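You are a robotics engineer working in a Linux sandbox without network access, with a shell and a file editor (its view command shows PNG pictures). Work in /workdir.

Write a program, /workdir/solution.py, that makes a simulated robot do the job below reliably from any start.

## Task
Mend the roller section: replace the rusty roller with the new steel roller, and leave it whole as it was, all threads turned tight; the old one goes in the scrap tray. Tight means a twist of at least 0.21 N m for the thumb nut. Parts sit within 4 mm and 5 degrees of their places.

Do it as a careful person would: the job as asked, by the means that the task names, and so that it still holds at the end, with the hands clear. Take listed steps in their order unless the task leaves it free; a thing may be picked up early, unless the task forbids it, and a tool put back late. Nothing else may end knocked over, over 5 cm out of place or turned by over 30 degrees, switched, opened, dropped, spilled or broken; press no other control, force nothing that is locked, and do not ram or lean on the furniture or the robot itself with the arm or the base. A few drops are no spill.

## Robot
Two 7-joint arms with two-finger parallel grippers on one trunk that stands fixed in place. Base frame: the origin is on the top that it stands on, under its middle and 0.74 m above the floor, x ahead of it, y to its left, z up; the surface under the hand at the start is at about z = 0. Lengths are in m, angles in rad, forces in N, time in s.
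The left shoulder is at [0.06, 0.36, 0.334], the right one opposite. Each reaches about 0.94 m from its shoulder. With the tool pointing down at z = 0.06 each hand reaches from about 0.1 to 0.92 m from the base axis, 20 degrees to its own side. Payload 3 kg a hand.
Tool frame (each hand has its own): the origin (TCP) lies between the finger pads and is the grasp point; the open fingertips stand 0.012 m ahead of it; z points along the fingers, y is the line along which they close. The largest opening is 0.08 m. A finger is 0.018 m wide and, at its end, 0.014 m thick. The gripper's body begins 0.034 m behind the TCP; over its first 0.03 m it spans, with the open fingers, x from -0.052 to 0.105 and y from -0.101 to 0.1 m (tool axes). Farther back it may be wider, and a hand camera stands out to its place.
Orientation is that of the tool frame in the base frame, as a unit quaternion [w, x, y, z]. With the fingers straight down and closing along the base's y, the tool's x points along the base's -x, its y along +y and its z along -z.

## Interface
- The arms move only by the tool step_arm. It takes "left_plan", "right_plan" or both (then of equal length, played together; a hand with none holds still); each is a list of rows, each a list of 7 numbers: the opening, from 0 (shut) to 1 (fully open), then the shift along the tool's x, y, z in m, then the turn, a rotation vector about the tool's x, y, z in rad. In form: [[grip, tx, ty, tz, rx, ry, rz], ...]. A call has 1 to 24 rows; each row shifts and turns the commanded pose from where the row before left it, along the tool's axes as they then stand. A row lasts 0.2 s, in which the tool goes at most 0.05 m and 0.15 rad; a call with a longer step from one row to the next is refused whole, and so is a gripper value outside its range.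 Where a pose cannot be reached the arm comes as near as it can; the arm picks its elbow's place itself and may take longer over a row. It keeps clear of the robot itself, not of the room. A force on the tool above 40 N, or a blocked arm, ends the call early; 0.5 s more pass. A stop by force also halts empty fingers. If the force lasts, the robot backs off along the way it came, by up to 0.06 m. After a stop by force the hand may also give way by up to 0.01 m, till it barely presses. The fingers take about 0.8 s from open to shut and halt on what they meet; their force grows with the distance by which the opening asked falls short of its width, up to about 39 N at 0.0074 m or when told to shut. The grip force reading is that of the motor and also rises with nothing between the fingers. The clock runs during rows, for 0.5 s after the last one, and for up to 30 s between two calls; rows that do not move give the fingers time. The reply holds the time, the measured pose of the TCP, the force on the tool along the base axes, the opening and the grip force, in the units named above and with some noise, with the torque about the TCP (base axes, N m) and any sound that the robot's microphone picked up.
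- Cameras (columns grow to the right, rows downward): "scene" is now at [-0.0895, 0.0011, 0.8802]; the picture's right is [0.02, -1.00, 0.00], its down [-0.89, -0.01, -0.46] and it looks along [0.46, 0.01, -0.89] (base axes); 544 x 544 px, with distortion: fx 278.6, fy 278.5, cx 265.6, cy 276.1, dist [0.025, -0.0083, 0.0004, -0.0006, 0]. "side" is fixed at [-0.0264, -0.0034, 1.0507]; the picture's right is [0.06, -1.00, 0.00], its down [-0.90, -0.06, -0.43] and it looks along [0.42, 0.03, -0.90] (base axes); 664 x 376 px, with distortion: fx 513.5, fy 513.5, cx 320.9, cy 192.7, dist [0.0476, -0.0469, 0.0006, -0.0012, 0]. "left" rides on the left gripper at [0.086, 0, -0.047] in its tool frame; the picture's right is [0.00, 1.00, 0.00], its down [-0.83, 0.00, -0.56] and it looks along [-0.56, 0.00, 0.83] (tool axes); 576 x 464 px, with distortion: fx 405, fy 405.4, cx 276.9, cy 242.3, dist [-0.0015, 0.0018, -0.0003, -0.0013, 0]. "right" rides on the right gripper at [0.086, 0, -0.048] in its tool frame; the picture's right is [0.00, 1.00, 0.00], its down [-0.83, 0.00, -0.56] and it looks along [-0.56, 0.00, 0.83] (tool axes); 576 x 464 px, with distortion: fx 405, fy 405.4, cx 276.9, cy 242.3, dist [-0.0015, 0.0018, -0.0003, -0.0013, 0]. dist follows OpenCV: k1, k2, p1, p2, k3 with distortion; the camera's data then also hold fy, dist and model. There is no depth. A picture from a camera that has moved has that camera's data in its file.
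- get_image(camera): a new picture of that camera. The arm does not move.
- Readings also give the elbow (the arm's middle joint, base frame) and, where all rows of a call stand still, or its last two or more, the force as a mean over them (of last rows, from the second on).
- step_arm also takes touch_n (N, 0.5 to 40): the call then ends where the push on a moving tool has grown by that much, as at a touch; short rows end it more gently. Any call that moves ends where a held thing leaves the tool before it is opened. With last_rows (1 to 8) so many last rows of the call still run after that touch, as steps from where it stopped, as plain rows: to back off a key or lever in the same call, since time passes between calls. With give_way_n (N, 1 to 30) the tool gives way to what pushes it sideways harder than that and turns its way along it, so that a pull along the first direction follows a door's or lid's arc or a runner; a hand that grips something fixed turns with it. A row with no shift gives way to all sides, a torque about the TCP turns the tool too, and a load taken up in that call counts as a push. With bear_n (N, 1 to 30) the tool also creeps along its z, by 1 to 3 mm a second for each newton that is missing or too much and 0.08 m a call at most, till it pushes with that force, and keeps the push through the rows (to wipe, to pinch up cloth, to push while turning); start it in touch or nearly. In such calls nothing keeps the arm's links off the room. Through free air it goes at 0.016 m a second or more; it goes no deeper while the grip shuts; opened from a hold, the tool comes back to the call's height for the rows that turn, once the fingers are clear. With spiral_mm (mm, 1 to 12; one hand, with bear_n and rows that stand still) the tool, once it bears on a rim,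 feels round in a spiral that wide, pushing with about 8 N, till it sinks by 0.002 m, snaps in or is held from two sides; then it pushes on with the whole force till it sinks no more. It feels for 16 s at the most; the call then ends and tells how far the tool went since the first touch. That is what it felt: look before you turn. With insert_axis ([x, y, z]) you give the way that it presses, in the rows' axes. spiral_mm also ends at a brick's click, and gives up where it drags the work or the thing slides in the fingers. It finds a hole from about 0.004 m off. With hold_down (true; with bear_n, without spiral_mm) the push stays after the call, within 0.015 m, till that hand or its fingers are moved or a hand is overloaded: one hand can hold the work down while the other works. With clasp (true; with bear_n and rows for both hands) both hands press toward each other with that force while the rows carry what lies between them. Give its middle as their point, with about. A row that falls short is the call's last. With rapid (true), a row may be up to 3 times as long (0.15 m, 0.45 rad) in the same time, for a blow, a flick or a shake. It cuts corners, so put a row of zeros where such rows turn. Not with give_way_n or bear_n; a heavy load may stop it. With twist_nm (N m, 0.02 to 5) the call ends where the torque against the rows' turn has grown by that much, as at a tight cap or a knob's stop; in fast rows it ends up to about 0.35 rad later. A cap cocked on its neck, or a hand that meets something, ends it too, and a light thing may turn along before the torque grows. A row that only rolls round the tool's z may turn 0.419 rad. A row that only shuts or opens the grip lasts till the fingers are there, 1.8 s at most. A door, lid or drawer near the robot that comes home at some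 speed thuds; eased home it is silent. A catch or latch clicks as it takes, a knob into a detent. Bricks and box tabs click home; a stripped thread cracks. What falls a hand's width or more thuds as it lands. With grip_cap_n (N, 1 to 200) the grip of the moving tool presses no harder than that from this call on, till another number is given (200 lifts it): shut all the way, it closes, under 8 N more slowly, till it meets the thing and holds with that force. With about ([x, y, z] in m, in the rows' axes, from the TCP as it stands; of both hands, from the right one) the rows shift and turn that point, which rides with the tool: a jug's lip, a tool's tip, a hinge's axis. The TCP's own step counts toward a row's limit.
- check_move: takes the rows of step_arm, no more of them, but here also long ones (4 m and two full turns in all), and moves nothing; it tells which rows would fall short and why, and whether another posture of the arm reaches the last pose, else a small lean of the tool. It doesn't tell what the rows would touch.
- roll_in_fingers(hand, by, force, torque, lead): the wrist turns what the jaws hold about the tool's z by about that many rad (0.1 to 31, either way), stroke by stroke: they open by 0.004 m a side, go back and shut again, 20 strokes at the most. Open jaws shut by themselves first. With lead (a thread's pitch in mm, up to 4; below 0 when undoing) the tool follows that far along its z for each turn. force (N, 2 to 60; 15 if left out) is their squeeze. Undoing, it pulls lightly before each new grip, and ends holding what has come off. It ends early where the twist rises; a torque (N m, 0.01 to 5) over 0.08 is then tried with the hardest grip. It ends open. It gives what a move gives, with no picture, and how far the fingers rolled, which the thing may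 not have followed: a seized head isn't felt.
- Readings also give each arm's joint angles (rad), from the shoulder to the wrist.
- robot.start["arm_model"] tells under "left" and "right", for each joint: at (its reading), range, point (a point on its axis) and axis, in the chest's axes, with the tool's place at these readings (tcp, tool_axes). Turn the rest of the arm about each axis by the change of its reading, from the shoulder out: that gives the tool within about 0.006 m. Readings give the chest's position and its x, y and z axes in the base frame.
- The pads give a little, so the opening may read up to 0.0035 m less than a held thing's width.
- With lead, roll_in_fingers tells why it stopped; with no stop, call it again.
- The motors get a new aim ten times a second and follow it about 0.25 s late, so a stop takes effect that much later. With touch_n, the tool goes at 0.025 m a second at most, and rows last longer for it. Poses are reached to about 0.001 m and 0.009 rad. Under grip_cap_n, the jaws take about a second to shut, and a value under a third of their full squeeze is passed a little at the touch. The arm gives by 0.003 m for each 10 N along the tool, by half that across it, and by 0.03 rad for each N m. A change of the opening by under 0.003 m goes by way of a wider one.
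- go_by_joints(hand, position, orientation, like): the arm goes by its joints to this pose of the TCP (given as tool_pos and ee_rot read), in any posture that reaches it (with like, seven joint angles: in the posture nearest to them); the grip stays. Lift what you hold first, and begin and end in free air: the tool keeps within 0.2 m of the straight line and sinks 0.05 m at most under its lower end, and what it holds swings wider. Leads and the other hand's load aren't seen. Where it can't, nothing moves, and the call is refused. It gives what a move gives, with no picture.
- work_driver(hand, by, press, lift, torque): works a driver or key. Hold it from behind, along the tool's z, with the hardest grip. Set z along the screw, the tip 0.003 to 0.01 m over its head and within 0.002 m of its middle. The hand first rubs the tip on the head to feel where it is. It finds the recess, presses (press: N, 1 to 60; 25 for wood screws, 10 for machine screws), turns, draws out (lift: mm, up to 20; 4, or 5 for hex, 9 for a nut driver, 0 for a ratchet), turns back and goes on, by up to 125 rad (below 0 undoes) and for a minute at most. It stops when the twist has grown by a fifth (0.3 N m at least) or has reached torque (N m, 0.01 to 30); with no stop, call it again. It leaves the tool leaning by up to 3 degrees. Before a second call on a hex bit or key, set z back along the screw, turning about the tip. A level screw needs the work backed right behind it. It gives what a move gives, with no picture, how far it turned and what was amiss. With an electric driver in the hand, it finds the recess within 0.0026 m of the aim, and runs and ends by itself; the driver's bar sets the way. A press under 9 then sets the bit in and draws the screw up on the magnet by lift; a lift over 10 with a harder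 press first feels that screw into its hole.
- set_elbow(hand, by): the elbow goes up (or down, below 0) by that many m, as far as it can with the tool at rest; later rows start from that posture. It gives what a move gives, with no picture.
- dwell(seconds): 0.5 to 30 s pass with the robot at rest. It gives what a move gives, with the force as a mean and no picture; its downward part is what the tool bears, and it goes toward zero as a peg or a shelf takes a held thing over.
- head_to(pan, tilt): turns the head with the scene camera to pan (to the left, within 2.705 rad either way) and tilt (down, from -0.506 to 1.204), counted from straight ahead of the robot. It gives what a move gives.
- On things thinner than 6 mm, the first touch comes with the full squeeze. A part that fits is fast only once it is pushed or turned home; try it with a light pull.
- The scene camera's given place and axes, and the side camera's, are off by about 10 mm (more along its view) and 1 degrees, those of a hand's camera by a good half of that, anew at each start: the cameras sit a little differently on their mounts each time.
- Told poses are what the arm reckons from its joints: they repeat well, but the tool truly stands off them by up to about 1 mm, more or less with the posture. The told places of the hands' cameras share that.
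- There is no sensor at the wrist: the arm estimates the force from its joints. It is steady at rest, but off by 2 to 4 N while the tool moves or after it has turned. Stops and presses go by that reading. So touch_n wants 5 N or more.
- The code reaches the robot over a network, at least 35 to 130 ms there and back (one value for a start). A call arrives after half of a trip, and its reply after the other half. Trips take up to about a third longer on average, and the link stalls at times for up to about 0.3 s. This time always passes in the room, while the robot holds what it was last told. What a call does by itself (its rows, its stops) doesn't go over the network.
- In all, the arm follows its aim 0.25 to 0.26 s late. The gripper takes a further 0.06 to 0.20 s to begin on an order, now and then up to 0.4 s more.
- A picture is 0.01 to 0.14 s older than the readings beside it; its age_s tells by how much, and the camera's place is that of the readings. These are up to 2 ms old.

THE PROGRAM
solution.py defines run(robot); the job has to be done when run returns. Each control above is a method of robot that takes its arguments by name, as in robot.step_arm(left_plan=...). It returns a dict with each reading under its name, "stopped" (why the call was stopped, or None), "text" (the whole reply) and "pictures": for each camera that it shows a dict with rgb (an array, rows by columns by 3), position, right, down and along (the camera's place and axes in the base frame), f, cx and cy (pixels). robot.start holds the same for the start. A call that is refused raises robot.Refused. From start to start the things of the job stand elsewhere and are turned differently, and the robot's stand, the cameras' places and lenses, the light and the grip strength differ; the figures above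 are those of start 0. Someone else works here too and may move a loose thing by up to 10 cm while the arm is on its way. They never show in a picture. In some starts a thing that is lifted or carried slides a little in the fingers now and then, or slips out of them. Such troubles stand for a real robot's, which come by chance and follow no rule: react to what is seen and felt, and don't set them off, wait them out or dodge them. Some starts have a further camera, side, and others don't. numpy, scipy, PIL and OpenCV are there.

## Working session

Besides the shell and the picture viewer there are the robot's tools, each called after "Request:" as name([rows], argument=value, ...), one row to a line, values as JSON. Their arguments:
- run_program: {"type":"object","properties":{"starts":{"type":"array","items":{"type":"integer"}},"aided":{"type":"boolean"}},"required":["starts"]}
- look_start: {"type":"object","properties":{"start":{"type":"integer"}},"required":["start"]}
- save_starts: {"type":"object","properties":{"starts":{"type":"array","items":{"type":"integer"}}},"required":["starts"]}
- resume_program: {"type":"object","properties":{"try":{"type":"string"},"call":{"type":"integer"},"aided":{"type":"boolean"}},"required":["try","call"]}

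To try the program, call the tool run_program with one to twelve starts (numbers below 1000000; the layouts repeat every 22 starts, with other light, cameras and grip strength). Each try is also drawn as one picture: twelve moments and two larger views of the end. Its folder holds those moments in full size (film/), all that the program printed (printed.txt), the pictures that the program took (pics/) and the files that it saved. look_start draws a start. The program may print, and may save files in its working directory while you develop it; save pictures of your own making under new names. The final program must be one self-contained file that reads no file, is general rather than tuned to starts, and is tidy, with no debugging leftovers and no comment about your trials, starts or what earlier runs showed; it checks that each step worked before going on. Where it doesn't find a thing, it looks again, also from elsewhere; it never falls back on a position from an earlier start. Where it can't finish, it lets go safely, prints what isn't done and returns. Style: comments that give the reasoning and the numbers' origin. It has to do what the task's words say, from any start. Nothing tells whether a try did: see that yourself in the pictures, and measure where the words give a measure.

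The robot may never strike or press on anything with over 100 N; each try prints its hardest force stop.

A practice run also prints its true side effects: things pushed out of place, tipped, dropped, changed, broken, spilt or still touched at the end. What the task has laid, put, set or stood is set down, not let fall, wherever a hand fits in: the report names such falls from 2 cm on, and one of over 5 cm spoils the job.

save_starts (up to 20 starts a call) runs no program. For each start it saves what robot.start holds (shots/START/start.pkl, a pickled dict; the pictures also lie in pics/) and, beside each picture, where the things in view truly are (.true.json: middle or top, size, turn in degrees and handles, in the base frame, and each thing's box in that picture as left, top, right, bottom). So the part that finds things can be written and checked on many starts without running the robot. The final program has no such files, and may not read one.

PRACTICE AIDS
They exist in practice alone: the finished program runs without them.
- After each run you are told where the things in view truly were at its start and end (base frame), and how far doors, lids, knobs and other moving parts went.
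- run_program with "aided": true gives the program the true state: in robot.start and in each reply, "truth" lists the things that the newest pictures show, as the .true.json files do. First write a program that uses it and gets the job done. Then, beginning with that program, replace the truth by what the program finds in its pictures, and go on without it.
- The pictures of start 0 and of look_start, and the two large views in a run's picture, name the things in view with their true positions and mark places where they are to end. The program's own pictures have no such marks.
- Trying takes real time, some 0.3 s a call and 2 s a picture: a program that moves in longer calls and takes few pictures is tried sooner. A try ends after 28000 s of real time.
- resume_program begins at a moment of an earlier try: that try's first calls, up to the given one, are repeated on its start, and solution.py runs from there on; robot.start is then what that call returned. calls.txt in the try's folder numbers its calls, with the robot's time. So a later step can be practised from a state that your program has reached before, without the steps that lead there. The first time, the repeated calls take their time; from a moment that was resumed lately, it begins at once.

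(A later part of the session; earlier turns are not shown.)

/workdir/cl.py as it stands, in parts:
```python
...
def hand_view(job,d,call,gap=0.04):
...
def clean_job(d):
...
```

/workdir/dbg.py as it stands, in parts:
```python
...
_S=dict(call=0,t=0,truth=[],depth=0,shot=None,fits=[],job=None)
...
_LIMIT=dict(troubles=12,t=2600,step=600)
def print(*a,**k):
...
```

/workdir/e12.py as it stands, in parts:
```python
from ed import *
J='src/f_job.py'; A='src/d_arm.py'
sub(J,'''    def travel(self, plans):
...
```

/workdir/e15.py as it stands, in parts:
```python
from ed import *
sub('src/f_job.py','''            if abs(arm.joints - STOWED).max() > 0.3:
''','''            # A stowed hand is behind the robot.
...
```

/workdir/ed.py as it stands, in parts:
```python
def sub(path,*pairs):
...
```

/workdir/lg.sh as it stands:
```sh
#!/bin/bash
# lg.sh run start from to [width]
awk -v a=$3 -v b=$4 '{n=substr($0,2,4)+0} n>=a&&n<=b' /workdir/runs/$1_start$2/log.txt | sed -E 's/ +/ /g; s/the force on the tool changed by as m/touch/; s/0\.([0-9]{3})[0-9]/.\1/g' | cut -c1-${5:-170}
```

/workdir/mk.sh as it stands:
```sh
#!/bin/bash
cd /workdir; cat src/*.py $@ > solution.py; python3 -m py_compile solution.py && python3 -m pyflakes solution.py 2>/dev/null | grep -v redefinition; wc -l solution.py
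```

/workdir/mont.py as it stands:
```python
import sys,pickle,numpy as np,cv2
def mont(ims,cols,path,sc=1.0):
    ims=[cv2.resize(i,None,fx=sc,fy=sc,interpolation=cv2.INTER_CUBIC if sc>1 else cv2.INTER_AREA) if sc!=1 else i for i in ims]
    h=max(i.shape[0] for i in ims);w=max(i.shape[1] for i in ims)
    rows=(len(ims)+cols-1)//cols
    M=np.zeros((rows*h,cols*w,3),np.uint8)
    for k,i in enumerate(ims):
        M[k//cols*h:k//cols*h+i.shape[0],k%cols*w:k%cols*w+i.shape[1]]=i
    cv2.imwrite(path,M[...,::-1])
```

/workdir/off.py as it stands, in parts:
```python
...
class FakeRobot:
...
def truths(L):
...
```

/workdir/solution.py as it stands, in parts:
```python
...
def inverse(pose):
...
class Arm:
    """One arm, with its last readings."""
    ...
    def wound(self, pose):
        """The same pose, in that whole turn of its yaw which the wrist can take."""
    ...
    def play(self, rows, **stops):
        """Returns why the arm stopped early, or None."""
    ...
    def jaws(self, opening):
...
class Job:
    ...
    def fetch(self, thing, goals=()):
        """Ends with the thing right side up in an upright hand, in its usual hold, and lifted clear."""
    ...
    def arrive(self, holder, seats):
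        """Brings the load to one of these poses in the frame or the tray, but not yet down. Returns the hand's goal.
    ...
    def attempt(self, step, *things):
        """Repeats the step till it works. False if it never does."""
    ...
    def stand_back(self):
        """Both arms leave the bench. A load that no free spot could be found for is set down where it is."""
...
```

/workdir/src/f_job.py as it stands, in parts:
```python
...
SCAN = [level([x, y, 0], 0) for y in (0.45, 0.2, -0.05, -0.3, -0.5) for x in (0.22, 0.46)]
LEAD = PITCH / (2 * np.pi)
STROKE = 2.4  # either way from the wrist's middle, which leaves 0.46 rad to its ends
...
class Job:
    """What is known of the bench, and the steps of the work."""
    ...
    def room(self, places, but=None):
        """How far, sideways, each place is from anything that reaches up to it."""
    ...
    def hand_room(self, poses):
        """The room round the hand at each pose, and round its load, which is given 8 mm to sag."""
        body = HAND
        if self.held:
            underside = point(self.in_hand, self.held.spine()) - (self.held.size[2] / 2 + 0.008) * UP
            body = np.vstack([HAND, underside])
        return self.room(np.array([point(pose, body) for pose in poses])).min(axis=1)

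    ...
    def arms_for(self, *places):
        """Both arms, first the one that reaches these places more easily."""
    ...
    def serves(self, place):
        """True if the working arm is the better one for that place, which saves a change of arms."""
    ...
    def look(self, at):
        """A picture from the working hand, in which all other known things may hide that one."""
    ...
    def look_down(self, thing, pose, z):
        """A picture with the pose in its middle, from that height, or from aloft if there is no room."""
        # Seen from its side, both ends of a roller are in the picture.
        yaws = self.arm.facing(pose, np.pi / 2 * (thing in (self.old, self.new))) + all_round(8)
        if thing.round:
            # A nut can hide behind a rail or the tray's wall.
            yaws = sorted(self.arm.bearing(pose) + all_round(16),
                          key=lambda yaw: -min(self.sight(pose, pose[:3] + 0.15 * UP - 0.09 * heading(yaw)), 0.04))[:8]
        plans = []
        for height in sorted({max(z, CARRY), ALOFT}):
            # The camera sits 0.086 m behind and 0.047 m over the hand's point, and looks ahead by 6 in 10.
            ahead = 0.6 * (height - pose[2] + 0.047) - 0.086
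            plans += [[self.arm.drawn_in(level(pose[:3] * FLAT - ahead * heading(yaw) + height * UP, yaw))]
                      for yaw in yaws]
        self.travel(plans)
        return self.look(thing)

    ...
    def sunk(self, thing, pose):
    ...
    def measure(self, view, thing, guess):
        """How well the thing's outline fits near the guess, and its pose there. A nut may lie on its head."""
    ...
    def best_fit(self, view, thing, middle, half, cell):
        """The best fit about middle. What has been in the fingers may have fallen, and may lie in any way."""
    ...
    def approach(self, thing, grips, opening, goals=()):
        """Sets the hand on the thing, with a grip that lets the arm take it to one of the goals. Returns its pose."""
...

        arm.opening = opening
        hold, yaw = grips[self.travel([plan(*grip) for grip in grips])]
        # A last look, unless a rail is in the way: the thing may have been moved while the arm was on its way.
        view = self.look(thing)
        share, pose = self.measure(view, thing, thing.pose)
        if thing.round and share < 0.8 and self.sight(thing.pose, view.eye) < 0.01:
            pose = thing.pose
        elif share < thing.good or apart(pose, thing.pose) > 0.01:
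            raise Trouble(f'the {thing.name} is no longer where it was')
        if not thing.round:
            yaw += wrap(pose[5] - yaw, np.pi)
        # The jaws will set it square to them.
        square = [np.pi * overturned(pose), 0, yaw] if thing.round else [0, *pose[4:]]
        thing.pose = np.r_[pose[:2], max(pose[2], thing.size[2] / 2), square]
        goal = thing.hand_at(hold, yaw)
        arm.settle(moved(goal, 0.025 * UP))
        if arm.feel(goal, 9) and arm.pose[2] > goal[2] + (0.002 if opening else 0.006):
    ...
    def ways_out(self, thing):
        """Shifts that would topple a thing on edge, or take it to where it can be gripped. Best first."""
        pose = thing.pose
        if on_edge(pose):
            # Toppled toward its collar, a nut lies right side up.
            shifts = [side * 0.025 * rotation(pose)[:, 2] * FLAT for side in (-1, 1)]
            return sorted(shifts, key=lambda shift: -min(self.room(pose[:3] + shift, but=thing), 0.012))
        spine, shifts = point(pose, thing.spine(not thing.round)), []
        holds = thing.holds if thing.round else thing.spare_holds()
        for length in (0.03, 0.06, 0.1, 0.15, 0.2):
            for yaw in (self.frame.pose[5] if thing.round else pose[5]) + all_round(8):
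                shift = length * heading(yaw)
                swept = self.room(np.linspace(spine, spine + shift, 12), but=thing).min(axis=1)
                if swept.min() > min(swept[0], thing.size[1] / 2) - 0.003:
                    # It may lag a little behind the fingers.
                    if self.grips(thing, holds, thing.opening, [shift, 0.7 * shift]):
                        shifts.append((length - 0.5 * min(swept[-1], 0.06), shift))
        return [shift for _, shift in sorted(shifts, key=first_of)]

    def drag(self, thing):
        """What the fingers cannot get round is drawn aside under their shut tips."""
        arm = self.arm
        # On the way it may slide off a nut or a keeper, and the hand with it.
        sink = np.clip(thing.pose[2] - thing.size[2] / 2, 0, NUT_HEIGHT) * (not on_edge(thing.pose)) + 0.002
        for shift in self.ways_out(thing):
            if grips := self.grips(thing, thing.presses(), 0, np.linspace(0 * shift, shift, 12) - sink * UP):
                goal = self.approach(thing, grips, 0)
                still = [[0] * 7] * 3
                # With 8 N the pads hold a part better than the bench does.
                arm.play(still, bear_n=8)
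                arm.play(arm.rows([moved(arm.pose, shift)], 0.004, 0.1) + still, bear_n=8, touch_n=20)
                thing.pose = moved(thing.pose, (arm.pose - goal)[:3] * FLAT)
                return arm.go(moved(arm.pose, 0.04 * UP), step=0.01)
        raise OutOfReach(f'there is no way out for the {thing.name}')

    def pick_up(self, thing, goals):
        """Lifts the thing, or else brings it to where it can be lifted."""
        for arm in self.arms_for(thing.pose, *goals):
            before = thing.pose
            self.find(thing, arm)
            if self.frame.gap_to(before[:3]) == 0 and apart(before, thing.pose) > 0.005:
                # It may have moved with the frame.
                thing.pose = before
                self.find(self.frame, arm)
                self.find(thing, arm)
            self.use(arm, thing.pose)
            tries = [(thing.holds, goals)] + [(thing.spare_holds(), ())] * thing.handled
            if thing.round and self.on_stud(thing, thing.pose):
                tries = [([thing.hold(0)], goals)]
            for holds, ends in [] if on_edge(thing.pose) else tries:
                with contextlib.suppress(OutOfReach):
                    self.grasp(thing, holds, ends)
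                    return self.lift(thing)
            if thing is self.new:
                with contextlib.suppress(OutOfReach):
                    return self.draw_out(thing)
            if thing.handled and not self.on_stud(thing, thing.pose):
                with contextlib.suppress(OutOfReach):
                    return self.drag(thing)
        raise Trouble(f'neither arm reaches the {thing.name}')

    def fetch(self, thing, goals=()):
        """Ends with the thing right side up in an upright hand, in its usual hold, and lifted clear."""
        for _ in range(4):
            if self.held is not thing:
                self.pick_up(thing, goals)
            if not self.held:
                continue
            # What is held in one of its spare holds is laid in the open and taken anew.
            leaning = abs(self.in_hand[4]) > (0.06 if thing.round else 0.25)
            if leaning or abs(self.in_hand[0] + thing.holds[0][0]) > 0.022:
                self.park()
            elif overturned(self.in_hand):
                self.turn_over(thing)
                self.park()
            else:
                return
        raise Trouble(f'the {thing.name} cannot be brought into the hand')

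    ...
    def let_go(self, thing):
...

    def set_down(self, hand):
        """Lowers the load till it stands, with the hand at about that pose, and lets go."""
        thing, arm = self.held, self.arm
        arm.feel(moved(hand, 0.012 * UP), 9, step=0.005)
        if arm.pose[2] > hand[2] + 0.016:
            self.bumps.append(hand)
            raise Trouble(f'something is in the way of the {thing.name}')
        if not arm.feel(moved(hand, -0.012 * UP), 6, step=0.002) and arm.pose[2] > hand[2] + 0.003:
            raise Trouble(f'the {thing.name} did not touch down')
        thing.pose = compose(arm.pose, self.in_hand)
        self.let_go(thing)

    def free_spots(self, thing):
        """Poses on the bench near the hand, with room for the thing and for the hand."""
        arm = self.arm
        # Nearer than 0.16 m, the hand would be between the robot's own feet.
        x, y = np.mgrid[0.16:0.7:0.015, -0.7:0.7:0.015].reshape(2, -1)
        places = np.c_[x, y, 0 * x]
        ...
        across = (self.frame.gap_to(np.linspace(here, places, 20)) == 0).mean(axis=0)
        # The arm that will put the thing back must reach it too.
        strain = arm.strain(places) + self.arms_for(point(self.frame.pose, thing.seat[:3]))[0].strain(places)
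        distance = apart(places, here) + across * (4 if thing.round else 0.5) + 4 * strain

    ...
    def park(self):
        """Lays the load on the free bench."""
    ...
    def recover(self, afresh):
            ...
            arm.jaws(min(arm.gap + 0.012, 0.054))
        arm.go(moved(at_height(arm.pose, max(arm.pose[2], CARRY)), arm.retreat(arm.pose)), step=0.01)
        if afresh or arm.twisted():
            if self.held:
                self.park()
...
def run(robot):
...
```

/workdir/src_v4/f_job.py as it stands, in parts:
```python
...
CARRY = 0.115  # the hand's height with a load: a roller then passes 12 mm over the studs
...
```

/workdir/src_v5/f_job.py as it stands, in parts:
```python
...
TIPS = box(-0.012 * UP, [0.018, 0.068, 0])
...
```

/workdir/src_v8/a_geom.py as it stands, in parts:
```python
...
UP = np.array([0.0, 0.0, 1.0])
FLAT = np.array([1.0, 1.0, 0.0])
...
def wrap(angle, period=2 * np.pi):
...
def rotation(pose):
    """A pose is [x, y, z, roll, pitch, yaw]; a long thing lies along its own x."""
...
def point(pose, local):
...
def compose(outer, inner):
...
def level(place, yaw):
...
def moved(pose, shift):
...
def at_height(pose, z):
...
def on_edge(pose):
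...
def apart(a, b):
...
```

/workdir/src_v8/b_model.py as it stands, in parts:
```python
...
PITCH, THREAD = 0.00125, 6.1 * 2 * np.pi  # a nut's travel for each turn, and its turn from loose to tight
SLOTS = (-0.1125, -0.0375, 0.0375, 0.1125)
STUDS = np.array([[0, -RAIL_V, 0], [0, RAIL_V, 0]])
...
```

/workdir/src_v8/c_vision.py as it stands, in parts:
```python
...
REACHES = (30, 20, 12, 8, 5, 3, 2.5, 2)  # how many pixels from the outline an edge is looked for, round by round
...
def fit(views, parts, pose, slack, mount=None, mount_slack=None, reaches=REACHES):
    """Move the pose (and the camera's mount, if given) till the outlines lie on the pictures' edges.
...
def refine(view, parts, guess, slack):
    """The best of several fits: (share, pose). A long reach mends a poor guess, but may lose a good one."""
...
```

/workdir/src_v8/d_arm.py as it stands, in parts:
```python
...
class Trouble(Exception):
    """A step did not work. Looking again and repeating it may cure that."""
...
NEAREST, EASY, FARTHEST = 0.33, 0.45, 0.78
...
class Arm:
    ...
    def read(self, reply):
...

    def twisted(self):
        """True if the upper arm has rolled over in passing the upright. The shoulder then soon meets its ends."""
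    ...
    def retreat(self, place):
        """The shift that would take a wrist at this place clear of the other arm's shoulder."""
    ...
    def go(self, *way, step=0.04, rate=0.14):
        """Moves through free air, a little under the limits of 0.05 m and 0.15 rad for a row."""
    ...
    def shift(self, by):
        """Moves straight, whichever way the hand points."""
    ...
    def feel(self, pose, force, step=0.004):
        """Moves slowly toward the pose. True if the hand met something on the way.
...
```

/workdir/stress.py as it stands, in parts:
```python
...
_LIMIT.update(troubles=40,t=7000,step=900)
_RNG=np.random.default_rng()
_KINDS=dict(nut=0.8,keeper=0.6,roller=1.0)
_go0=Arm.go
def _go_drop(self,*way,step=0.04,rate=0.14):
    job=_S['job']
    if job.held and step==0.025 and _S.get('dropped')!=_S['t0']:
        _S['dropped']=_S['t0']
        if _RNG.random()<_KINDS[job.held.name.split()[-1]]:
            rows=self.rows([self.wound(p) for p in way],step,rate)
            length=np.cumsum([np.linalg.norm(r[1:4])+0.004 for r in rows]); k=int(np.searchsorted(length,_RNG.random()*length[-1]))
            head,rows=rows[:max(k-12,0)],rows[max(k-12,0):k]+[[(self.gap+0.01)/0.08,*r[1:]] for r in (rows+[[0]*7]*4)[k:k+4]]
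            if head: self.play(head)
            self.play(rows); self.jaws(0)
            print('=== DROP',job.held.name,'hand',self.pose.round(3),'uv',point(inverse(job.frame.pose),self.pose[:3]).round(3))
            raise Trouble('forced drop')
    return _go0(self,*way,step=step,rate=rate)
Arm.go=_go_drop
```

View /workdir/v/a.png

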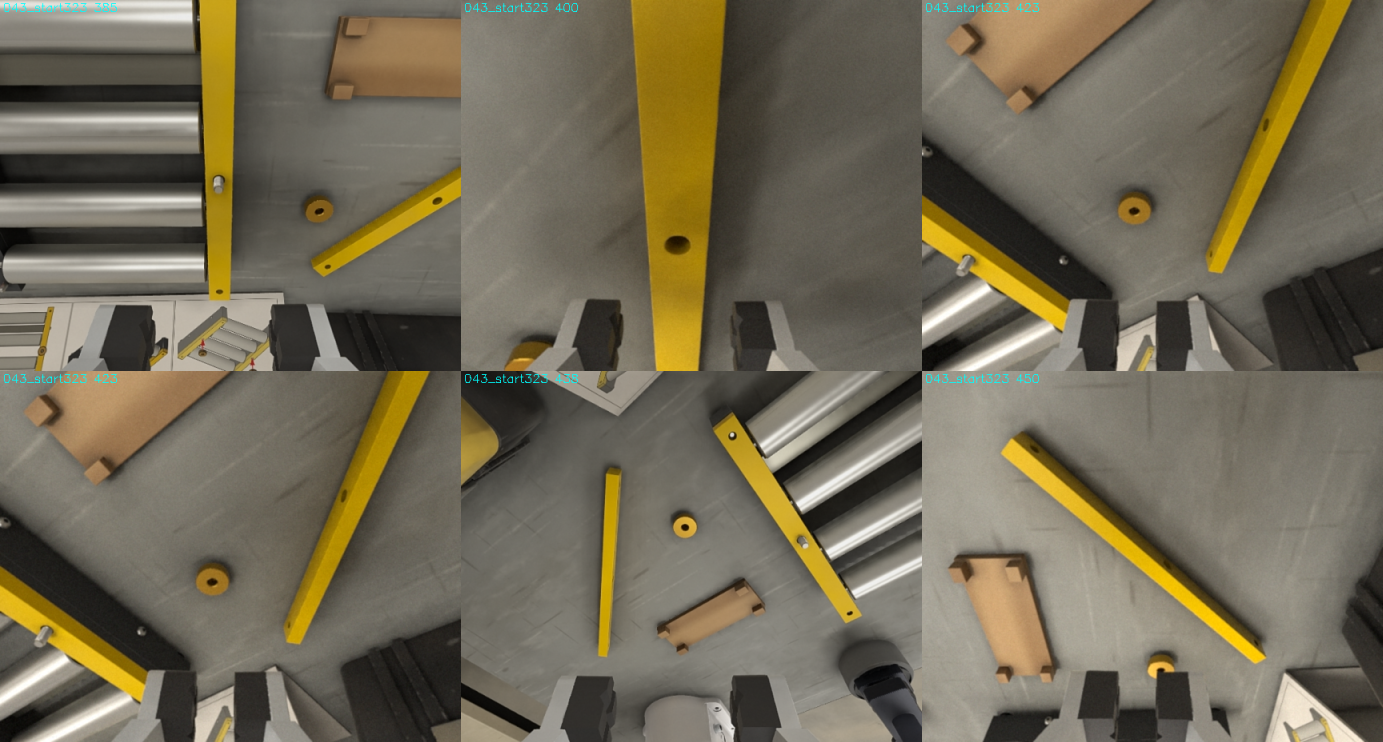

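```bash
cd /workdir; export OMP_NUM_THREADS=1; cat > e16.py <<'E'
from ed import *
J='src/f_job.py'; A='src/d_arm.py'
sub(A,'''    def twisted(self):''','''    def cramped(self, place):
        return apart(place, self.shoulder) < NEAREST

    def twisted(self):''')
sub(J,'''        if thing.round:
            guess[3:5] = guess[3] - wrap(guess[3], np.pi / 2), 0
        share, pose = refine(view, thing.parts, guess, slack)
        if self.sunk(thing, pose) and not thing.round:
            # A reflection can pass for an edge, so that the thing seems thinner and farther. Hold its height at first.
            _, pose = refine(view, thing.parts, guess, slack * [1, 1, 0, 0, 0, 1])
            pose, _, share = fit([view], thing.parts, pose, slack, reaches=REACHES[4:])
''','''        if thing.round:
            guess[3:5] = guess[3] - wrap(guess[3], np.pi / 2), 0
        share, pose = refine(view, thing.parts, guess, slack)
        if on_edge(guess) and thing in self.keepers:
            # Its holes are then in the shade. Its body alone proves less, and must not win over a good flat fit.
            share, pose = refine(view, thing.parts[:1], guess, slack)
            share -= 0.07
        elif self.sunk(thing, pose) and not thing.round:
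            # A reflection can pass for an edge, so that the thing seems thinner and farther. Hold its height at first.
            _, pose = refine(view, thing.parts, guess, slack * [1, 1, 0, 0, 0, 1])
            pose, _, share = fit([view], thing.parts, pose, slack, reaches=REACHES[4:])
''',
'''        if on_edge(pose):
            # Toppled toward its collar, a nut lies right side up.
            shifts = [side * 0.025 * rotation(pose)[:, 2] * FLAT for side in (-1, 1)]
            return sorted(shifts, key=lambda shift: -min(self.room(pose[:3] + shift, but=thing), 0.012))
        spine, shifts = point(pose, thing.spine(not thing.round)), []
''','''        spine, shifts = point(pose, thing.spine(not thing.round)), []
        if on_edge(pose):
            # Toppled toward its collar, a nut lies right side up.
            shifts = [side * 0.025 * rotation(pose)[:, 2] * FLAT for side in (-1, 1)]
            return sorted(shifts, key=lambda shift: -min(*self.room(spine + shift, but=thing), 0.02))
''',
'''                goal = self.approach(thing, grips, 0)
                still''','''                standing, way = thing.pose, shift / np.linalg.norm(shift)
                goal = self.approach(thing, grips, 0)
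                if on_edge(standing):
                    # Pressed on all its top it would only slide, so the tips take just 3.5 mm of its brink.
                    brink = (thing.parts[0].corners @ rotation(standing).T @ way).max()
                    arm.shift(way * (brink - 0.0035 + abs(way @ rotation(goal)) @ TIPS))
                still''',
'''LEAD = PITCH''','''TIPS = np.array([0.009, 0.014, 0])  # how far the shut fingertips stand out from the hand's axis
LEAD = PITCH''',
'''        for arm in self.arms_for(thing.pose, *goals):
''','''        for arm in sorted(self.arms_for(thing.pose, *goals), key=lambda arm: arm.cramped(thing.pose)):
''',
'''            if leaning or abs(self.in_hand[0] + thing.holds[0][0]) > 0.022:
                self.park()
''','''            if leaning or abs(self.in_hand[0] + thing.holds[0][0]) > 0.022:
                self.park()
            elif goals and self.arm.cramped(goals[0]) and not self.serves(goals[0]):
                # Close to its own shoulder an arm may jam at its joints' ends, so the other one takes over.
                self.park()
''',
'''        # The arm that will put the thing back must reach it too.
        strain = arm.strain(places) + self.arms_for(point(self.frame.pose, thing.seat[:3]))[0].strain(places)
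''','''        # The arm that will take the thing on to its goal must reach it too.
        goal = self.tray.pose if thing is self.old else compose(self.frame.pose, thing.seat)
        strain = arm.strain(places) + self.arms_for(goal)[0].strain(places)
''',
'''        arm.go(moved(at_height(arm.pose, max(arm.pose[2], CARRY)), arm.retreat(arm.pose)), step=0.01)
        if afresh or arm.twisted():
''','''        arm.shift(max(CARRY - arm.pose[2], 0) * UP + arm.retreat(arm.pose))
        # An arm that has not got there is jammed. It comes free by its joints, for which the hand must be empty.
        jammed = arm.pose[2] < CARRY - 0.02
        if jammed and self.held:
            self.release()
        if afresh or jammed or arm.twisted():
''',
'''        if self.held:
            self.arm.feel(at_height(self.arm.pose, 0), 6, step=0.002)
            self.let_go(self.held)
''','''        if self.held:
            self.release()
''',
'''    def set_down(self, hand):''','''    def release(self):
        """The last resort: the load is set down on whatever lies under it."""
        self.arm.feel(at_height(self.arm.pose, 0), 6, step=0.002)
        self.held.pose = compose(self.arm.pose, self.in_hand)
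        self.let_go(self.held)

    def set_down(self, hand):''')
E
python3 e16.py
cat > t48.py <<'E'
from off import *
import lay
for L in range(22):
    job=Job(FakeRobot(L)); fr,tr,nw=truths(L); fr[5]=wrap(fr[5],np.pi)
    seat=point(fr,[SLOTS[1],0,0]); f=lambda p:'-' if p is None else '%.2f/%.2f'%tuple(apart(p,a.shoulder) for a in job.arms)
    print(L,'seat',f(seat),'tray',f(tr),'new',f(nw),'studs',[f(p) for p in point(fr,STUDS)])
E
python3 t48.py; cat prep.py
```

```text
0 seat 0.44/0.45 tray 0.71/0.21 new 0.21/0.74 studs ['0.56/0.41', '0.36/0.56']
1 seat 0.43/0.38 tray 0.75/0.21 new 0.16/0.67 studs ['0.55/0.30', '0.36/0.49']
2 seat 0.41/0.35 tray 0.75/0.21 new 0.29/0.71 studs ['0.53/0.28', '0.31/0.47']
3 seat 0.34/0.48 tray 0.56/0.33 new 0.30/0.80 studs ['0.45/0.41', '0.27/0.60']
4 seat 0.30/0.52 tray - new 0.21/0.81 studs ['0.41/0.44', '0.23/0.63']
5 seat 0.41/0.51 tray 0.66/0.23 new 0.26/0.76 studs ['0.51/0.43', '0.40/0.63']
6 seat 0.45/0.42 tray 0.75/0.21 new 0.21/0.65 studs ['0.56/0.37', '0.38/0.54']
7 seat 0.45/0.35 tray 0.75/0.20 new 0.28/0.69 studs ['0.57/0.30', '0.35/0.46']
8 seat 0.42/0.41 tray 0.75/0.20 new 0.34/0.78 studs ['0.54/0.36', '0.32/0.52']
9 seat 0.34/0.47 tray 0.66/0.23 new 0.29/0.80 studs ['0.45/0.40', '0.27/0.59']
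10 seat 0.37/0.44 tray 0.66/0.23 new 0.33/0.76 studs ['0.49/0.36', '0.30/0.56']
11 seat 0.54/0.31 tray 0.85/0.23 new 0.25/0.51 studs ['0.66/0.26', '0.47/0.42']
12 seat 0.30/0.55 tray 0.56/0.28 new 0.37/0.89 studs ['0.42/0.48', '0.25/0.66']
13 seat 0.39/0.50 tray - new 0.16/0.71 studs ['0.51/0.44', '0.35/0.62']
14 seat 0.46/0.45 tray 0.75/0.21 new 0.16/0.66 studs ['0.57/0.40', '0.40/0.57']
15 seat 0.54/0.33 tray 0.85/0.23 new 0.22/0.55 studs ['0.66/0.30', '0.46/0.44']
16 seat 0.36/0.42 tray 0.66/0.23 new 0.37/0.71 studs ['0.48/0.34', '0.28/0.54']
17 seat 0.53/0.29 tray 0.85/0.23 new 0.24/0.51 studs ['0.65/0.25', '0.44/0.40']
18 seat 0.44/0.40 tray 0.75/0.20 new 0.22/0.68 studs ['0.56/0.33', '0.38/0.52']
19 seat 0.33/0.44 tray - new 0.40/0.82 studs ['0.45/0.36', '0.24/0.56']
20 seat 0.38/0.49 tray - new 0.34/0.78 studs ['0.49/0.42', '0.34/0.61']
21 seat 0.49/0.45 tray 0.75/0.21 new 0.21/0.53 studs ['0.60/0.40', '0.43/0.56']

def prep(robot):
    np.set_printoptions(precision=3,suppress=True,linewidth=200)
    pics={}
    for s in ('left','right'):
        r=robot.get_image(camera=s); pics.update(r['pictures'])
    robot.start=dict(robot.start); robot.start.update({k:v for k,v in r.items() if k!='arm_model'}); robot.start['pictures']=pics
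```

```bash
cd /workdir; export OMP_NUM_THREADS=1; cat > e17.py <<'E'
from ed import *
J='src/f_job.py'
sub(J,'''            elif goals and self.arm.cramped(goals[0]) and not self.serves(goals[0]):
                # Close to its own shoulder an arm may jam at its joints' ends, so the other one takes over.
                self.park()
''','',
'''            # What is held in one of its spare holds is laid in the open and taken anew.
''','''            # What is in a spare hold or in the wrong hand is laid in the open and taken anew.
''',
'''            if leaning or abs(self.in_hand[0] + thing.holds[0][0]) > 0.022:
''','''            if leaning or abs(self.in_hand[0] + thing.holds[0][0]) > 0.022 or self.relays(goals):
''',
'''            tries = [(thing.holds, goals)] + [''','''            tries = [(thing.holds, () if self.relays(goals) else goals)] + [''',
'''    def pick_up(self, thing, goals):''','''    def relays(self, goals):
        """True if the other arm should go on to the goals. Close to its shoulder, one may jam at its joints' ends."""
        return any(self.arm.cramped(goal) and not self.serves(goal) for goal in goals[:1])

    def pick_up(self, thing, goals):''')
E
python3 e17.py
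cat > res2.py <<'E'
"""resume builder for clean runs: build(job, call, side, steps, extras)"""
from cl import *
import base64,zlib,subprocess
def build(job,call,side,steps,*extra):
    st=dict(poses=[t.pose for t in job.things],held=None,in_hand=None,idle=job.idle,mounts={a.side:a.mount for a in job.arms},low=job.low_clutter.data.astype(np.float16),tall=job.tall_clutter.data.astype(np.float16),side=side,steps=steps,call=call)
    code=open('res.py').read().split("code='''")[1].split("'''%base64")[0]%base64.b64encode(zlib.compress(pickle.dumps(st)))
    open('/tmp/res_part.py','w').write(code)
    r=subprocess.run(['./mk.sh','dbg.py','prep.py','/tmp/res_part.py',*extra],capture_output=True,text=True); print(r.stdout,r.stderr)
E
cat > r323.py <<'E'
from res2 import *
d='runs/043_start323'; job=clean_job(d); K=job.keepers[0]; K.handled=True
job.new.pose=job.old.pose; job.old.pose=level([0.267,-0.454,0.024],1.57)
job.nuts[0].pose=level([0.347,-0.36,0.0075],0); job.nuts[1].pose=level([0.362,0.04,0.0075],0)
K.pose=level([0.39,0.21,0.007],2.3)
if len(sys.argv)>1:
  for c in (423,426,438,450,453):
    hand_view(job,d,c); v=job.look(K); t=time.process_time()
    s,p=job.best_fit(v,K,np.array([0.36,0.17,0.007]),0.2,0.003)
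    print(c,round(s,2),p,job.measure(v,K,p)[0],'cpu %.1f'%(time.process_time()-t))
build(job,423,'left','fetch:keeper0','x2.py')
E
cat > x2.py <<'E'

_LIMIT.update(troubles=3,step=330)
E
python3 r323.py 1
```

```text
423 0.88 [ 0.4051  0.2251  0.0066  1.5652 -0.0078  2.3275] 0.9299999999999997 cpu 9.8
426 0.87 [ 0.4005  0.2267  0.0109  1.6003 -0.0049  2.3219] 0.9195833333333328 cpu 9.8
438 0.86 [0.4013 0.226  0.0113 1.5037 0.0134 2.3207] 0.9097979797979798 cpu 9.0
450 0.8 [ 0.4037  0.2217  0.0084  1.5894 -0.0125  2.3197] 0.8875757575757575 cpu 12.2
453 0.87 [ 0.4006  0.2266  0.0111  1.6007 -0.0057  2.3218] 0.9195287958115175 cpu 10.3
1898 solution.py
 
```

```bash
cd /workdir; export OMP_NUM_THREADS=1; cat > e18.py <<'E'
from ed import *
J='src/f_job.py'
sub(J,'''            # Its holes are then in the shade. Its body alone proves less, and must not win over a good flat fit.
            share, pose = refine(view, thing.parts[:1], guess, slack)
''','''            # Its holes are then in the shade. Its body alone tells no height, and must not win over a good flat fit.
            share, pose = refine(view, thing.parts[:1], guess, slack * [1, 1, 0, 0, 0, 1])
''')
E
python3 e18.py; python3 r323.py 1
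```

```text
423 0.85 [ 0.3887  0.2394  0.0109  1.5708 -0.      2.3246] 0.9024137931034473 cpu 12.7
426 0.87 [0.4005 0.2268 0.0109 1.5708 0.     2.324 ] 0.9196373056994818 cpu 7.2
438 0.7 [0.4004 0.2261 0.0109 1.5708 0.     2.3241] 0.74 cpu 11.7
450 0.87 [0.4004 0.2269 0.0109 1.5708 0.     2.3239] 0.9241176470588228 cpu 9.2
453 0.87 [ 0.4004  0.2267  0.0109  1.5708 -0.      2.3242] 0.9195833333333328 cpu 9.8
1898 solution.py
 
```

Request:
resume_program(try="043_start323", call=423, aided=true)

```text
start 323: the program ran to its end; ended at 860 s after 45 calls; force stops 0; side effects: none; picture: runs/044_start323/film.png
truly, at the start (base frame, m): roller section frame middle [0.336, -0.126, 0.039], turned -89.0 degrees; steel roller middle [0.223, -0.128, 0.045], turned -89.0 degrees; steel roller middle [0.174, 0.175, 0.02], turned 87.0 degrees; steel roller middle [0.373, -0.125, 0.045], turned -89.0 degrees; steel roller middle [0.448, -0.124, 0.045], turned -89.0 degrees; yellow keeper bar middle [0.333, -0.012, 0.057], turned -89.0 degrees; yellow keeper bar middle [0.338, -0.24, 0.057], turned -89.0 degrees; thumb nut middle [0.333, -0.012, 0.072], turned -89.0 degrees; thumb nut middle [0.338, -0.24, 0.072], turned -89.0 degrees; rusty roller middle [0.298, -0.127, 0.045], turned -89.0 degrees; scrap tray top [0.265, -0.465, 0.004], turned -90.0 degrees; leaflet middle [0.647, -0.129, 0.133], turned -87.0 degrees; tool box lid middle [0.689, 0.32, 0.167], turned to -0.0 degrees (shut 0.0, open 105.0); tool box middle [0.69, 0.32, 0.062], turned -92.0 degrees; safety goggles middle [0.68, -0.67, 0.037], turned -65.0 degrees; scrap tray middle [0.265, -0.465, 0.02], turned -90.0 degrees
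truly, at the end (base frame, m): roller section frame middle [0.335, -0.126, 0.039], turned -89.0 degrees; steel roller middle [0.223, -0.128, 0.045], turned -89.0 degrees; steel roller middle [0.298, -0.126, 0.045], turned -89.0 degrees; steel roller middle [0.373, -0.125, 0.045], turned -89.0 degrees; steel roller middle [0.448, -0.124, 0.045], turned -89.0 degrees; yellow keeper bar middle [0.333, -0.012, 0.057], turned -89.0 degrees; yellow keeper bar middle [0.4, 0.227, 0.011], turned -135.0 degrees; thumb nut middle [0.4, 0.095, 0.008], turned 120.0 degrees; thumb nut middle [0.347, -0.36, 0.008], turned 149.0 degrees; rusty roller middle [0.267, -0.454, 0.024], turned -91.0 degrees; scrap tray top [0.265, -0.465, 0.004], turned -90.0 degrees; roller cradle middle [0.25, 0.16, 0.01], turned -90.0 degrees; tool box middle [0.69, 0.32, 0.062], turned -92.0 degrees; tool box lid middle [0.689, 0.32, 0.167], turned to -0.0 degrees (shut 0.0, open 105.0)
truly, parts that move: tool box lid turns from 0 (shut) to 105 (open) degrees: -0 at the start, -0 to -0 on the way, -0 at the end
[ 443   813] Trouble: the keeper is no longer where it was.
[ 451   823] Trouble: the keeper is no longer where it was.
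[ 468   860] Trouble: the keeper is no longer where it was.
[ 468   860] Not done: ABORT
[ 468   860] END cpu 23
```

```bash
cd /workdir; export OMP_NUM_THREADS=1; ./lg.sh 044 323 0 999 200 | grep -v unreach; cat > t49.py <<'E'
from fv import *
d='runs/044_start323'
pics=sorted((p for p in glob.glob(d+'/pics/*.png') if '/000_' not in p),key=lambda p:int(p.split('/')[-1].split('_')[0]))
print(pics[-8:])
mont([cv2.imread(p)[...,::-1].copy() for p in pics[-6:]],3,'v/a.png',0.8)
E
python3 t49.py
```

```text
[ 437 791] measure keeper 0.34 [0.401 0.22 0.009 0.001 0.004 2.324] d [11.5 10.2 1.7 0.8 4.3 24.5] ERR [ 1.5 -6.8 -2.3] -1.8 tilt 90 | 0:76/155 4:0/8 6:0/8
[ 437 791] best_fit keeper 0.71 [ 0.383 0.245 0.011 1.571 -0. 2.323] ERR [-17.3 18.1 -0.1] -1.9 tilt 90
[ 440 809] measure keeper 0.86 [ 0.383 0.245 0.011 1.571 -0. 2.324] d [-0.1 -0.1 -0. 0. -0. 1.4] ERR [-17.4 18. -0.1] -1.8 tilt 90 | 0:142/153
[ 440 809] drag keeper right
[ 440 809] ways_out keeper 2 [[-0.018, -0.017, -0.0], [0.018, 0.017, 0.0]]
[ 443 813] measure keeper 0.93 [ 0.391 0.236 0.011 1.571 -0. 2.325] d [ 8.7 -9.3 -0. 0. -0. 0.4] ERR [-8.7 8.7 -0.1] -1.8 tilt 90 | 0:140/140
[ 443 813] Trouble: the keeper is no longer where it was.
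[ 443 813] recover right
[ 448 819] measure keeper 0.87 [ 0.383 0.245 0.011 1.571 -0. 2.324] d [ 0.3 -0.3 -0. 0. 0. 0.1] ERR [-17.1 17.8 -0.1] -1.8 tilt 90 | 0:143/153
[ 448 819] drag keeper right
[ 448 819] ways_out keeper 2 [[-0.018, -0.017, -0.0], [0.018, 0.017, 0.0]]
[ 451 823] measure keeper 0.93 [ 0.391 0.235 0.011 1.571 -0. 2.325] d [ 8.5 -9.3 -0. 0. -0. 0.4] ERR [-8.6 8.5 -0.1] -1.8 tilt 90 | 0:140/140
[ 451 823] Trouble: the keeper is no longer where it was.
[ 451 823] recover right
[ 465 856] measure keeper 0.86 [ 0.383 0.244 0.011 1.571 -0. 2.324] d [ 0.5 -0.6 -0. 0. -0. -0.5] ERR [-16.5 17.2 -0.1] -1.9 tilt 90 | 0:143/153
[ 465 856] drag keeper right
[ 465 856] ways_out keeper 2 [[-0.018, -0.017, -0.0], [0.018, 0.017, 0.0]]
[ 468 860] measure keeper 0.93 [ 0.392 0.235 0.011 1.571 -0. 2.324] d [ 8.2 -9.2 -0. 0. -0. 0.5] ERR [-8.3 8. -0.1] -1.8 tilt 90 | 0:141/141
[ 468 860] Trouble: the keeper is no longer where it was.
[ 468 860] recover right
[ 468 860] Not done: ABORT
[ 468 860] END cpu 23
['runs/044_start323/pics/473_right.png', 'runs/044_start323/pics/486_right.png', 'runs/044_start323/pics/489_right.png', 'runs/044_start323/pics/493_right.png', 'runs/044_start323/pics/498_right.png', 'runs/044_start323/pics/501_right.png', 'runs/044_start323/pics/516_right.png', 'runs/044_start323/pics/519_right.png']
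```

View /workdir/v/a.png

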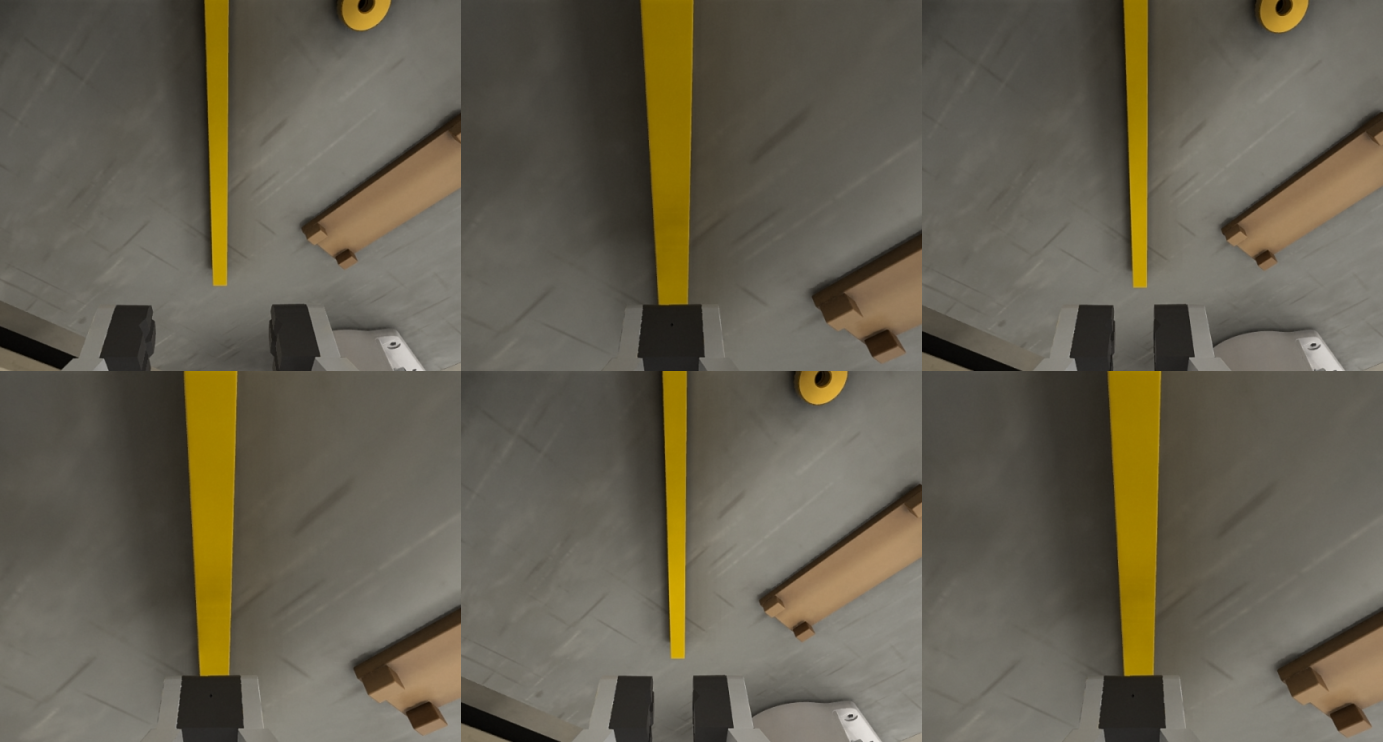

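```bash
cd /workdir; export OMP_NUM_THREADS=1; cat > e19.py <<'E'
from ed import *
J='src/f_job.py'
sub(J,'''apart(pose, thing.pose) > 0.01:
            raise Trouble(f'the {thing.name} is no longer''','''apart(pose, thing.pose) > (0.01 if opening else 0.03):
            raise Trouble(f'the {thing.name} is no longer''')
E
python3 e19.py; python3 r323.py
```

```text
1898 solution.py
 
```

Request:
resume_program(try="043_start323", call=423, aided=true)

```text
start 323: the program ran to its end; ended at 845 s after 45 calls; force stops 0; side effects: rs bar1 is still touched; picture: runs/045_start323/film.png
truly, at the start (base frame, m): roller section frame middle [0.336, -0.126, 0.039], turned -89.0 degrees; steel roller middle [0.223, -0.128, 0.045], turned -89.0 degrees; steel roller middle [0.174, 0.175, 0.02], turned 87.0 degrees; steel roller middle [0.373, -0.125, 0.045], turned -89.0 degrees; steel roller middle [0.448, -0.124, 0.045], turned -89.0 degrees; yellow keeper bar middle [0.333, -0.012, 0.057], turned -89.0 degrees; yellow keeper bar middle [0.338, -0.24, 0.057], turned -89.0 degrees; thumb nut middle [0.333, -0.012, 0.072], turned -89.0 degrees; thumb nut middle [0.338, -0.24, 0.072], turned -89.0 degrees; rusty roller middle [0.298, -0.127, 0.045], turned -89.0 degrees; scrap tray top [0.265, -0.465, 0.004], turned -90.0 degrees; leaflet middle [0.647, -0.129, 0.133], turned -87.0 degrees; tool box lid middle [0.689, 0.32, 0.167], turned to -0.0 degrees (shut 0.0, open 105.0); tool box middle [0.69, 0.32, 0.062], turned -92.0 degrees; safety goggles middle [0.68, -0.67, 0.037], turned -65.0 degrees; scrap tray middle [0.265, -0.465, 0.02], turned -90.0 degrees
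truly, at the end (base frame, m): roller section frame middle [0.335, -0.126, 0.039], turned -89.0 degrees; steel roller middle [0.223, -0.128, 0.045], turned -89.0 degrees; steel roller middle [0.298, -0.126, 0.045], turned -89.0 degrees; steel roller middle [0.373, -0.125, 0.045], turned -89.0 degrees; steel roller middle [0.448, -0.124, 0.045], turned -89.0 degrees; yellow keeper bar middle [0.333, -0.012, 0.057], turned -89.0 degrees; yellow keeper bar middle [0.389, 0.216, 0.058], turned -137.0 degrees; thumb nut middle [0.4, 0.095, 0.008], turned 120.0 degrees; thumb nut middle [0.347, -0.36, 0.008], turned 149.0 degrees; rusty roller middle [0.267, -0.454, 0.024], turned -91.0 degrees; scrap tray top [0.265, -0.465, 0.004], turned -90.0 degrees; roller cradle middle [0.25, 0.16, 0.01], turned -90.0 degrees; tool box middle [0.69, 0.32, 0.062], turned -92.0 degrees; tool box lid middle [0.689, 0.32, 0.167], turned to -0.0 degrees (shut 0.0, open 105.0); leaflet middle [0.647, -0.129, 0.133], turned -87.0 degrees
truly, parts that move: tool box lid turns from 0 (shut) to 105 (open) degrees: -0 at the start, -0 to -0 on the way, -0 at the end
[ 468   845] END cpu 22
```

```bash
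cd /workdir; ./lg.sh 045 323 0 999 200 | grep -v unreach
```

```text
[ 437 792] measure keeper 0.35 [ 0.398 0.223 0.014 0.001 -0.003 2.325] d [ 8.1 12.6 7.1 0.9 -2.5 25.3] ERR [-1.9 -4.4 3.1] -1.8 tilt 90 | 0:81/159 4:0/8 6:0/8
[ 437 792] best_fit keeper 0.75 [ 0.401 0.225 0.011 1.571 -0. 2.325] ERR [ 1.3 -2.2 -0.1] -1.8 tilt 90
[ 440 808] measure keeper 0.93 [ 0.401 0.225 0.011 1.571 -0. 2.324] d [ 0.2 0.1 -0. 0. -0. -0.8] ERR [ 1.5 -2.1 -0.1] -1.8 tilt 90 | 0:154/154
[ 440 808] drag keeper right
[ 440 808] ways_out keeper 2 [[-0.018, -0.017, -0.0], [0.018, 0.017, 0.0]]
[ 443 812] measure keeper 0.93 [ 0.41 0.215 0.011 1.571 -0. 2.325] d [ 8.6 -9.5 -0. 0. -0. 0.9] ERR [ 10. -11.6 -0.1] -1.8 tilt 90 | 0:141/141
[ 457 828] measure keeper 0.70 [ 0.405 0.201 0.002 -0.009 0.004 2.329] d [26.6 14. -8.8 -8.7 3.9 3.7] ERR [ 16.4 -16.5 -4.9] 0.4 tilt 0 | 0:140/140 4:1/8 6:0/8
[ 457 828] best_fit keeper 1.00 [ 0.39 0.217 0.005 -0.024 -0.002 2.329] ERR [ 0.6 -0.4 -1.9] 0.5 tilt 0
[ 460 835] measure keeper 1.00 [ 0.39 0.216 0.007 -0.023 0.004 2.329] d [-0.1 -0.4 1.4 0.9 5.8 -0.1] ERR [ 0.5 -0.9 -0.5] 0.4 tilt 0 | 0:185/185 4:18/18
[ 466 842] grasp keeper [ 0.385 0.221 0.015 0.004 -0. 2.332] in [-0.007 -0. -0.008 -0. 0.004 0. ] gap .021 F 33.1 q [ 1. 0.8 0. 1.7 -0. 0.6 -1.3]
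[ 468 845] END cpu 22
```

```bash
cd /workdir; export OMP_NUM_THREADS=1; cp -r src src_v9; python3 - <<'E'
from off import *
T={L:truths(L)[0][:2].round(3).tolist() for L in range(22)}
open('stress2.py','w').write('''
# ---- practice-only stress: repeated drops of one part
_FRAMES=%r
_MODES={0:'nut',9:'nut',14:'nut',1:'nut',5:'keeper',7:'keeper',16:'roller',20:'roller'}
'''%T+'''
_RNG=np.random.default_rng()
_go0=Arm.go
def _go_drop(self,*way,step=0.04,rate=0.14):
    job=_S['job']
    if job.held and step==0.025 and _S.get('armed'):
        _S['armed']=False; _S['dropped']=True
        rows=self.rows([self.wound(p) for p in way],step,rate)
        length=np.cumsum([np.linalg.norm(r[1:4])+0.004 for r in rows]); k=int(np.searchsorted(length,_RNG.random()*length[-1]))
        head,rows=rows[:max(k-12,0)],rows[max(k-12,0):k]+[[(self.gap+0.01)/0.08,*r[1:]] for r in (rows+[[0]*7]*4)[k:k+4]]
        if head: self.play(head)
        self.play(rows); self.jaws(0)
        print('=== DROP',job.held.name,'hand',self.pose.round(3),'uv',point(inverse(job.frame.pose),self.pose[:3]).round(3))
        raise Trouble('forced drop')
    return _go0(self,*way,step=step,rate=rate)
Arm.go=_go_drop
_work0=Job.work
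def _work(self):
    c=[t['centre'][:2] for t in self.robot.start['truth'] if t['name']=='roller section frame'][0]
    L=min(_FRAMES,key=lambda L:np.linalg.norm(np.subtract(_FRAMES[L],c))); mode=_MODES.get(L); print('MODE',L,mode)
    if not mode: return _work0(self)
    _LIMIT.update(troubles=200,t=1600,step=450)
    self.stand_back(); self.attempt(self.survey); k=L%2
    if mode=='keeper': self.attempt(self.take_off,self.nuts[k])
    thing={'nut':self.nuts[k],'keeper':self.keepers[k],'roller':self.new}[mode]
    holder,seats=(self.tray,[level([0,0,0.004],a) for a in (0,np.pi)]) if mode=='roller' else (self.frame,thing.seats())
    def cycle(thing):
        _S['armed']=False
        self.fetch(thing,[compose(holder.pose,s) for s in seats])
        if _S['dropped']: return print('=== RECOVERED in %.0f s'%(_S['t']-_S['t0']))
        if _RNG.random()<0.5: self.arrive(holder,seats); _S['armed']=True; self.park()
        else: _S['armed']=True; self.arrive(holder,seats)
    while True:
        _S['dropped']=False; _S['t0']=_S['t']
        if not self.attempt(cycle,thing): return print('Not done: stuck')
Job.work=_work
''')
E
./mk.sh dbg.py stress2.py; sed -i "s/\[-700:\]/[-300:]/" solution.py
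```

```text
1902 solution.py
```

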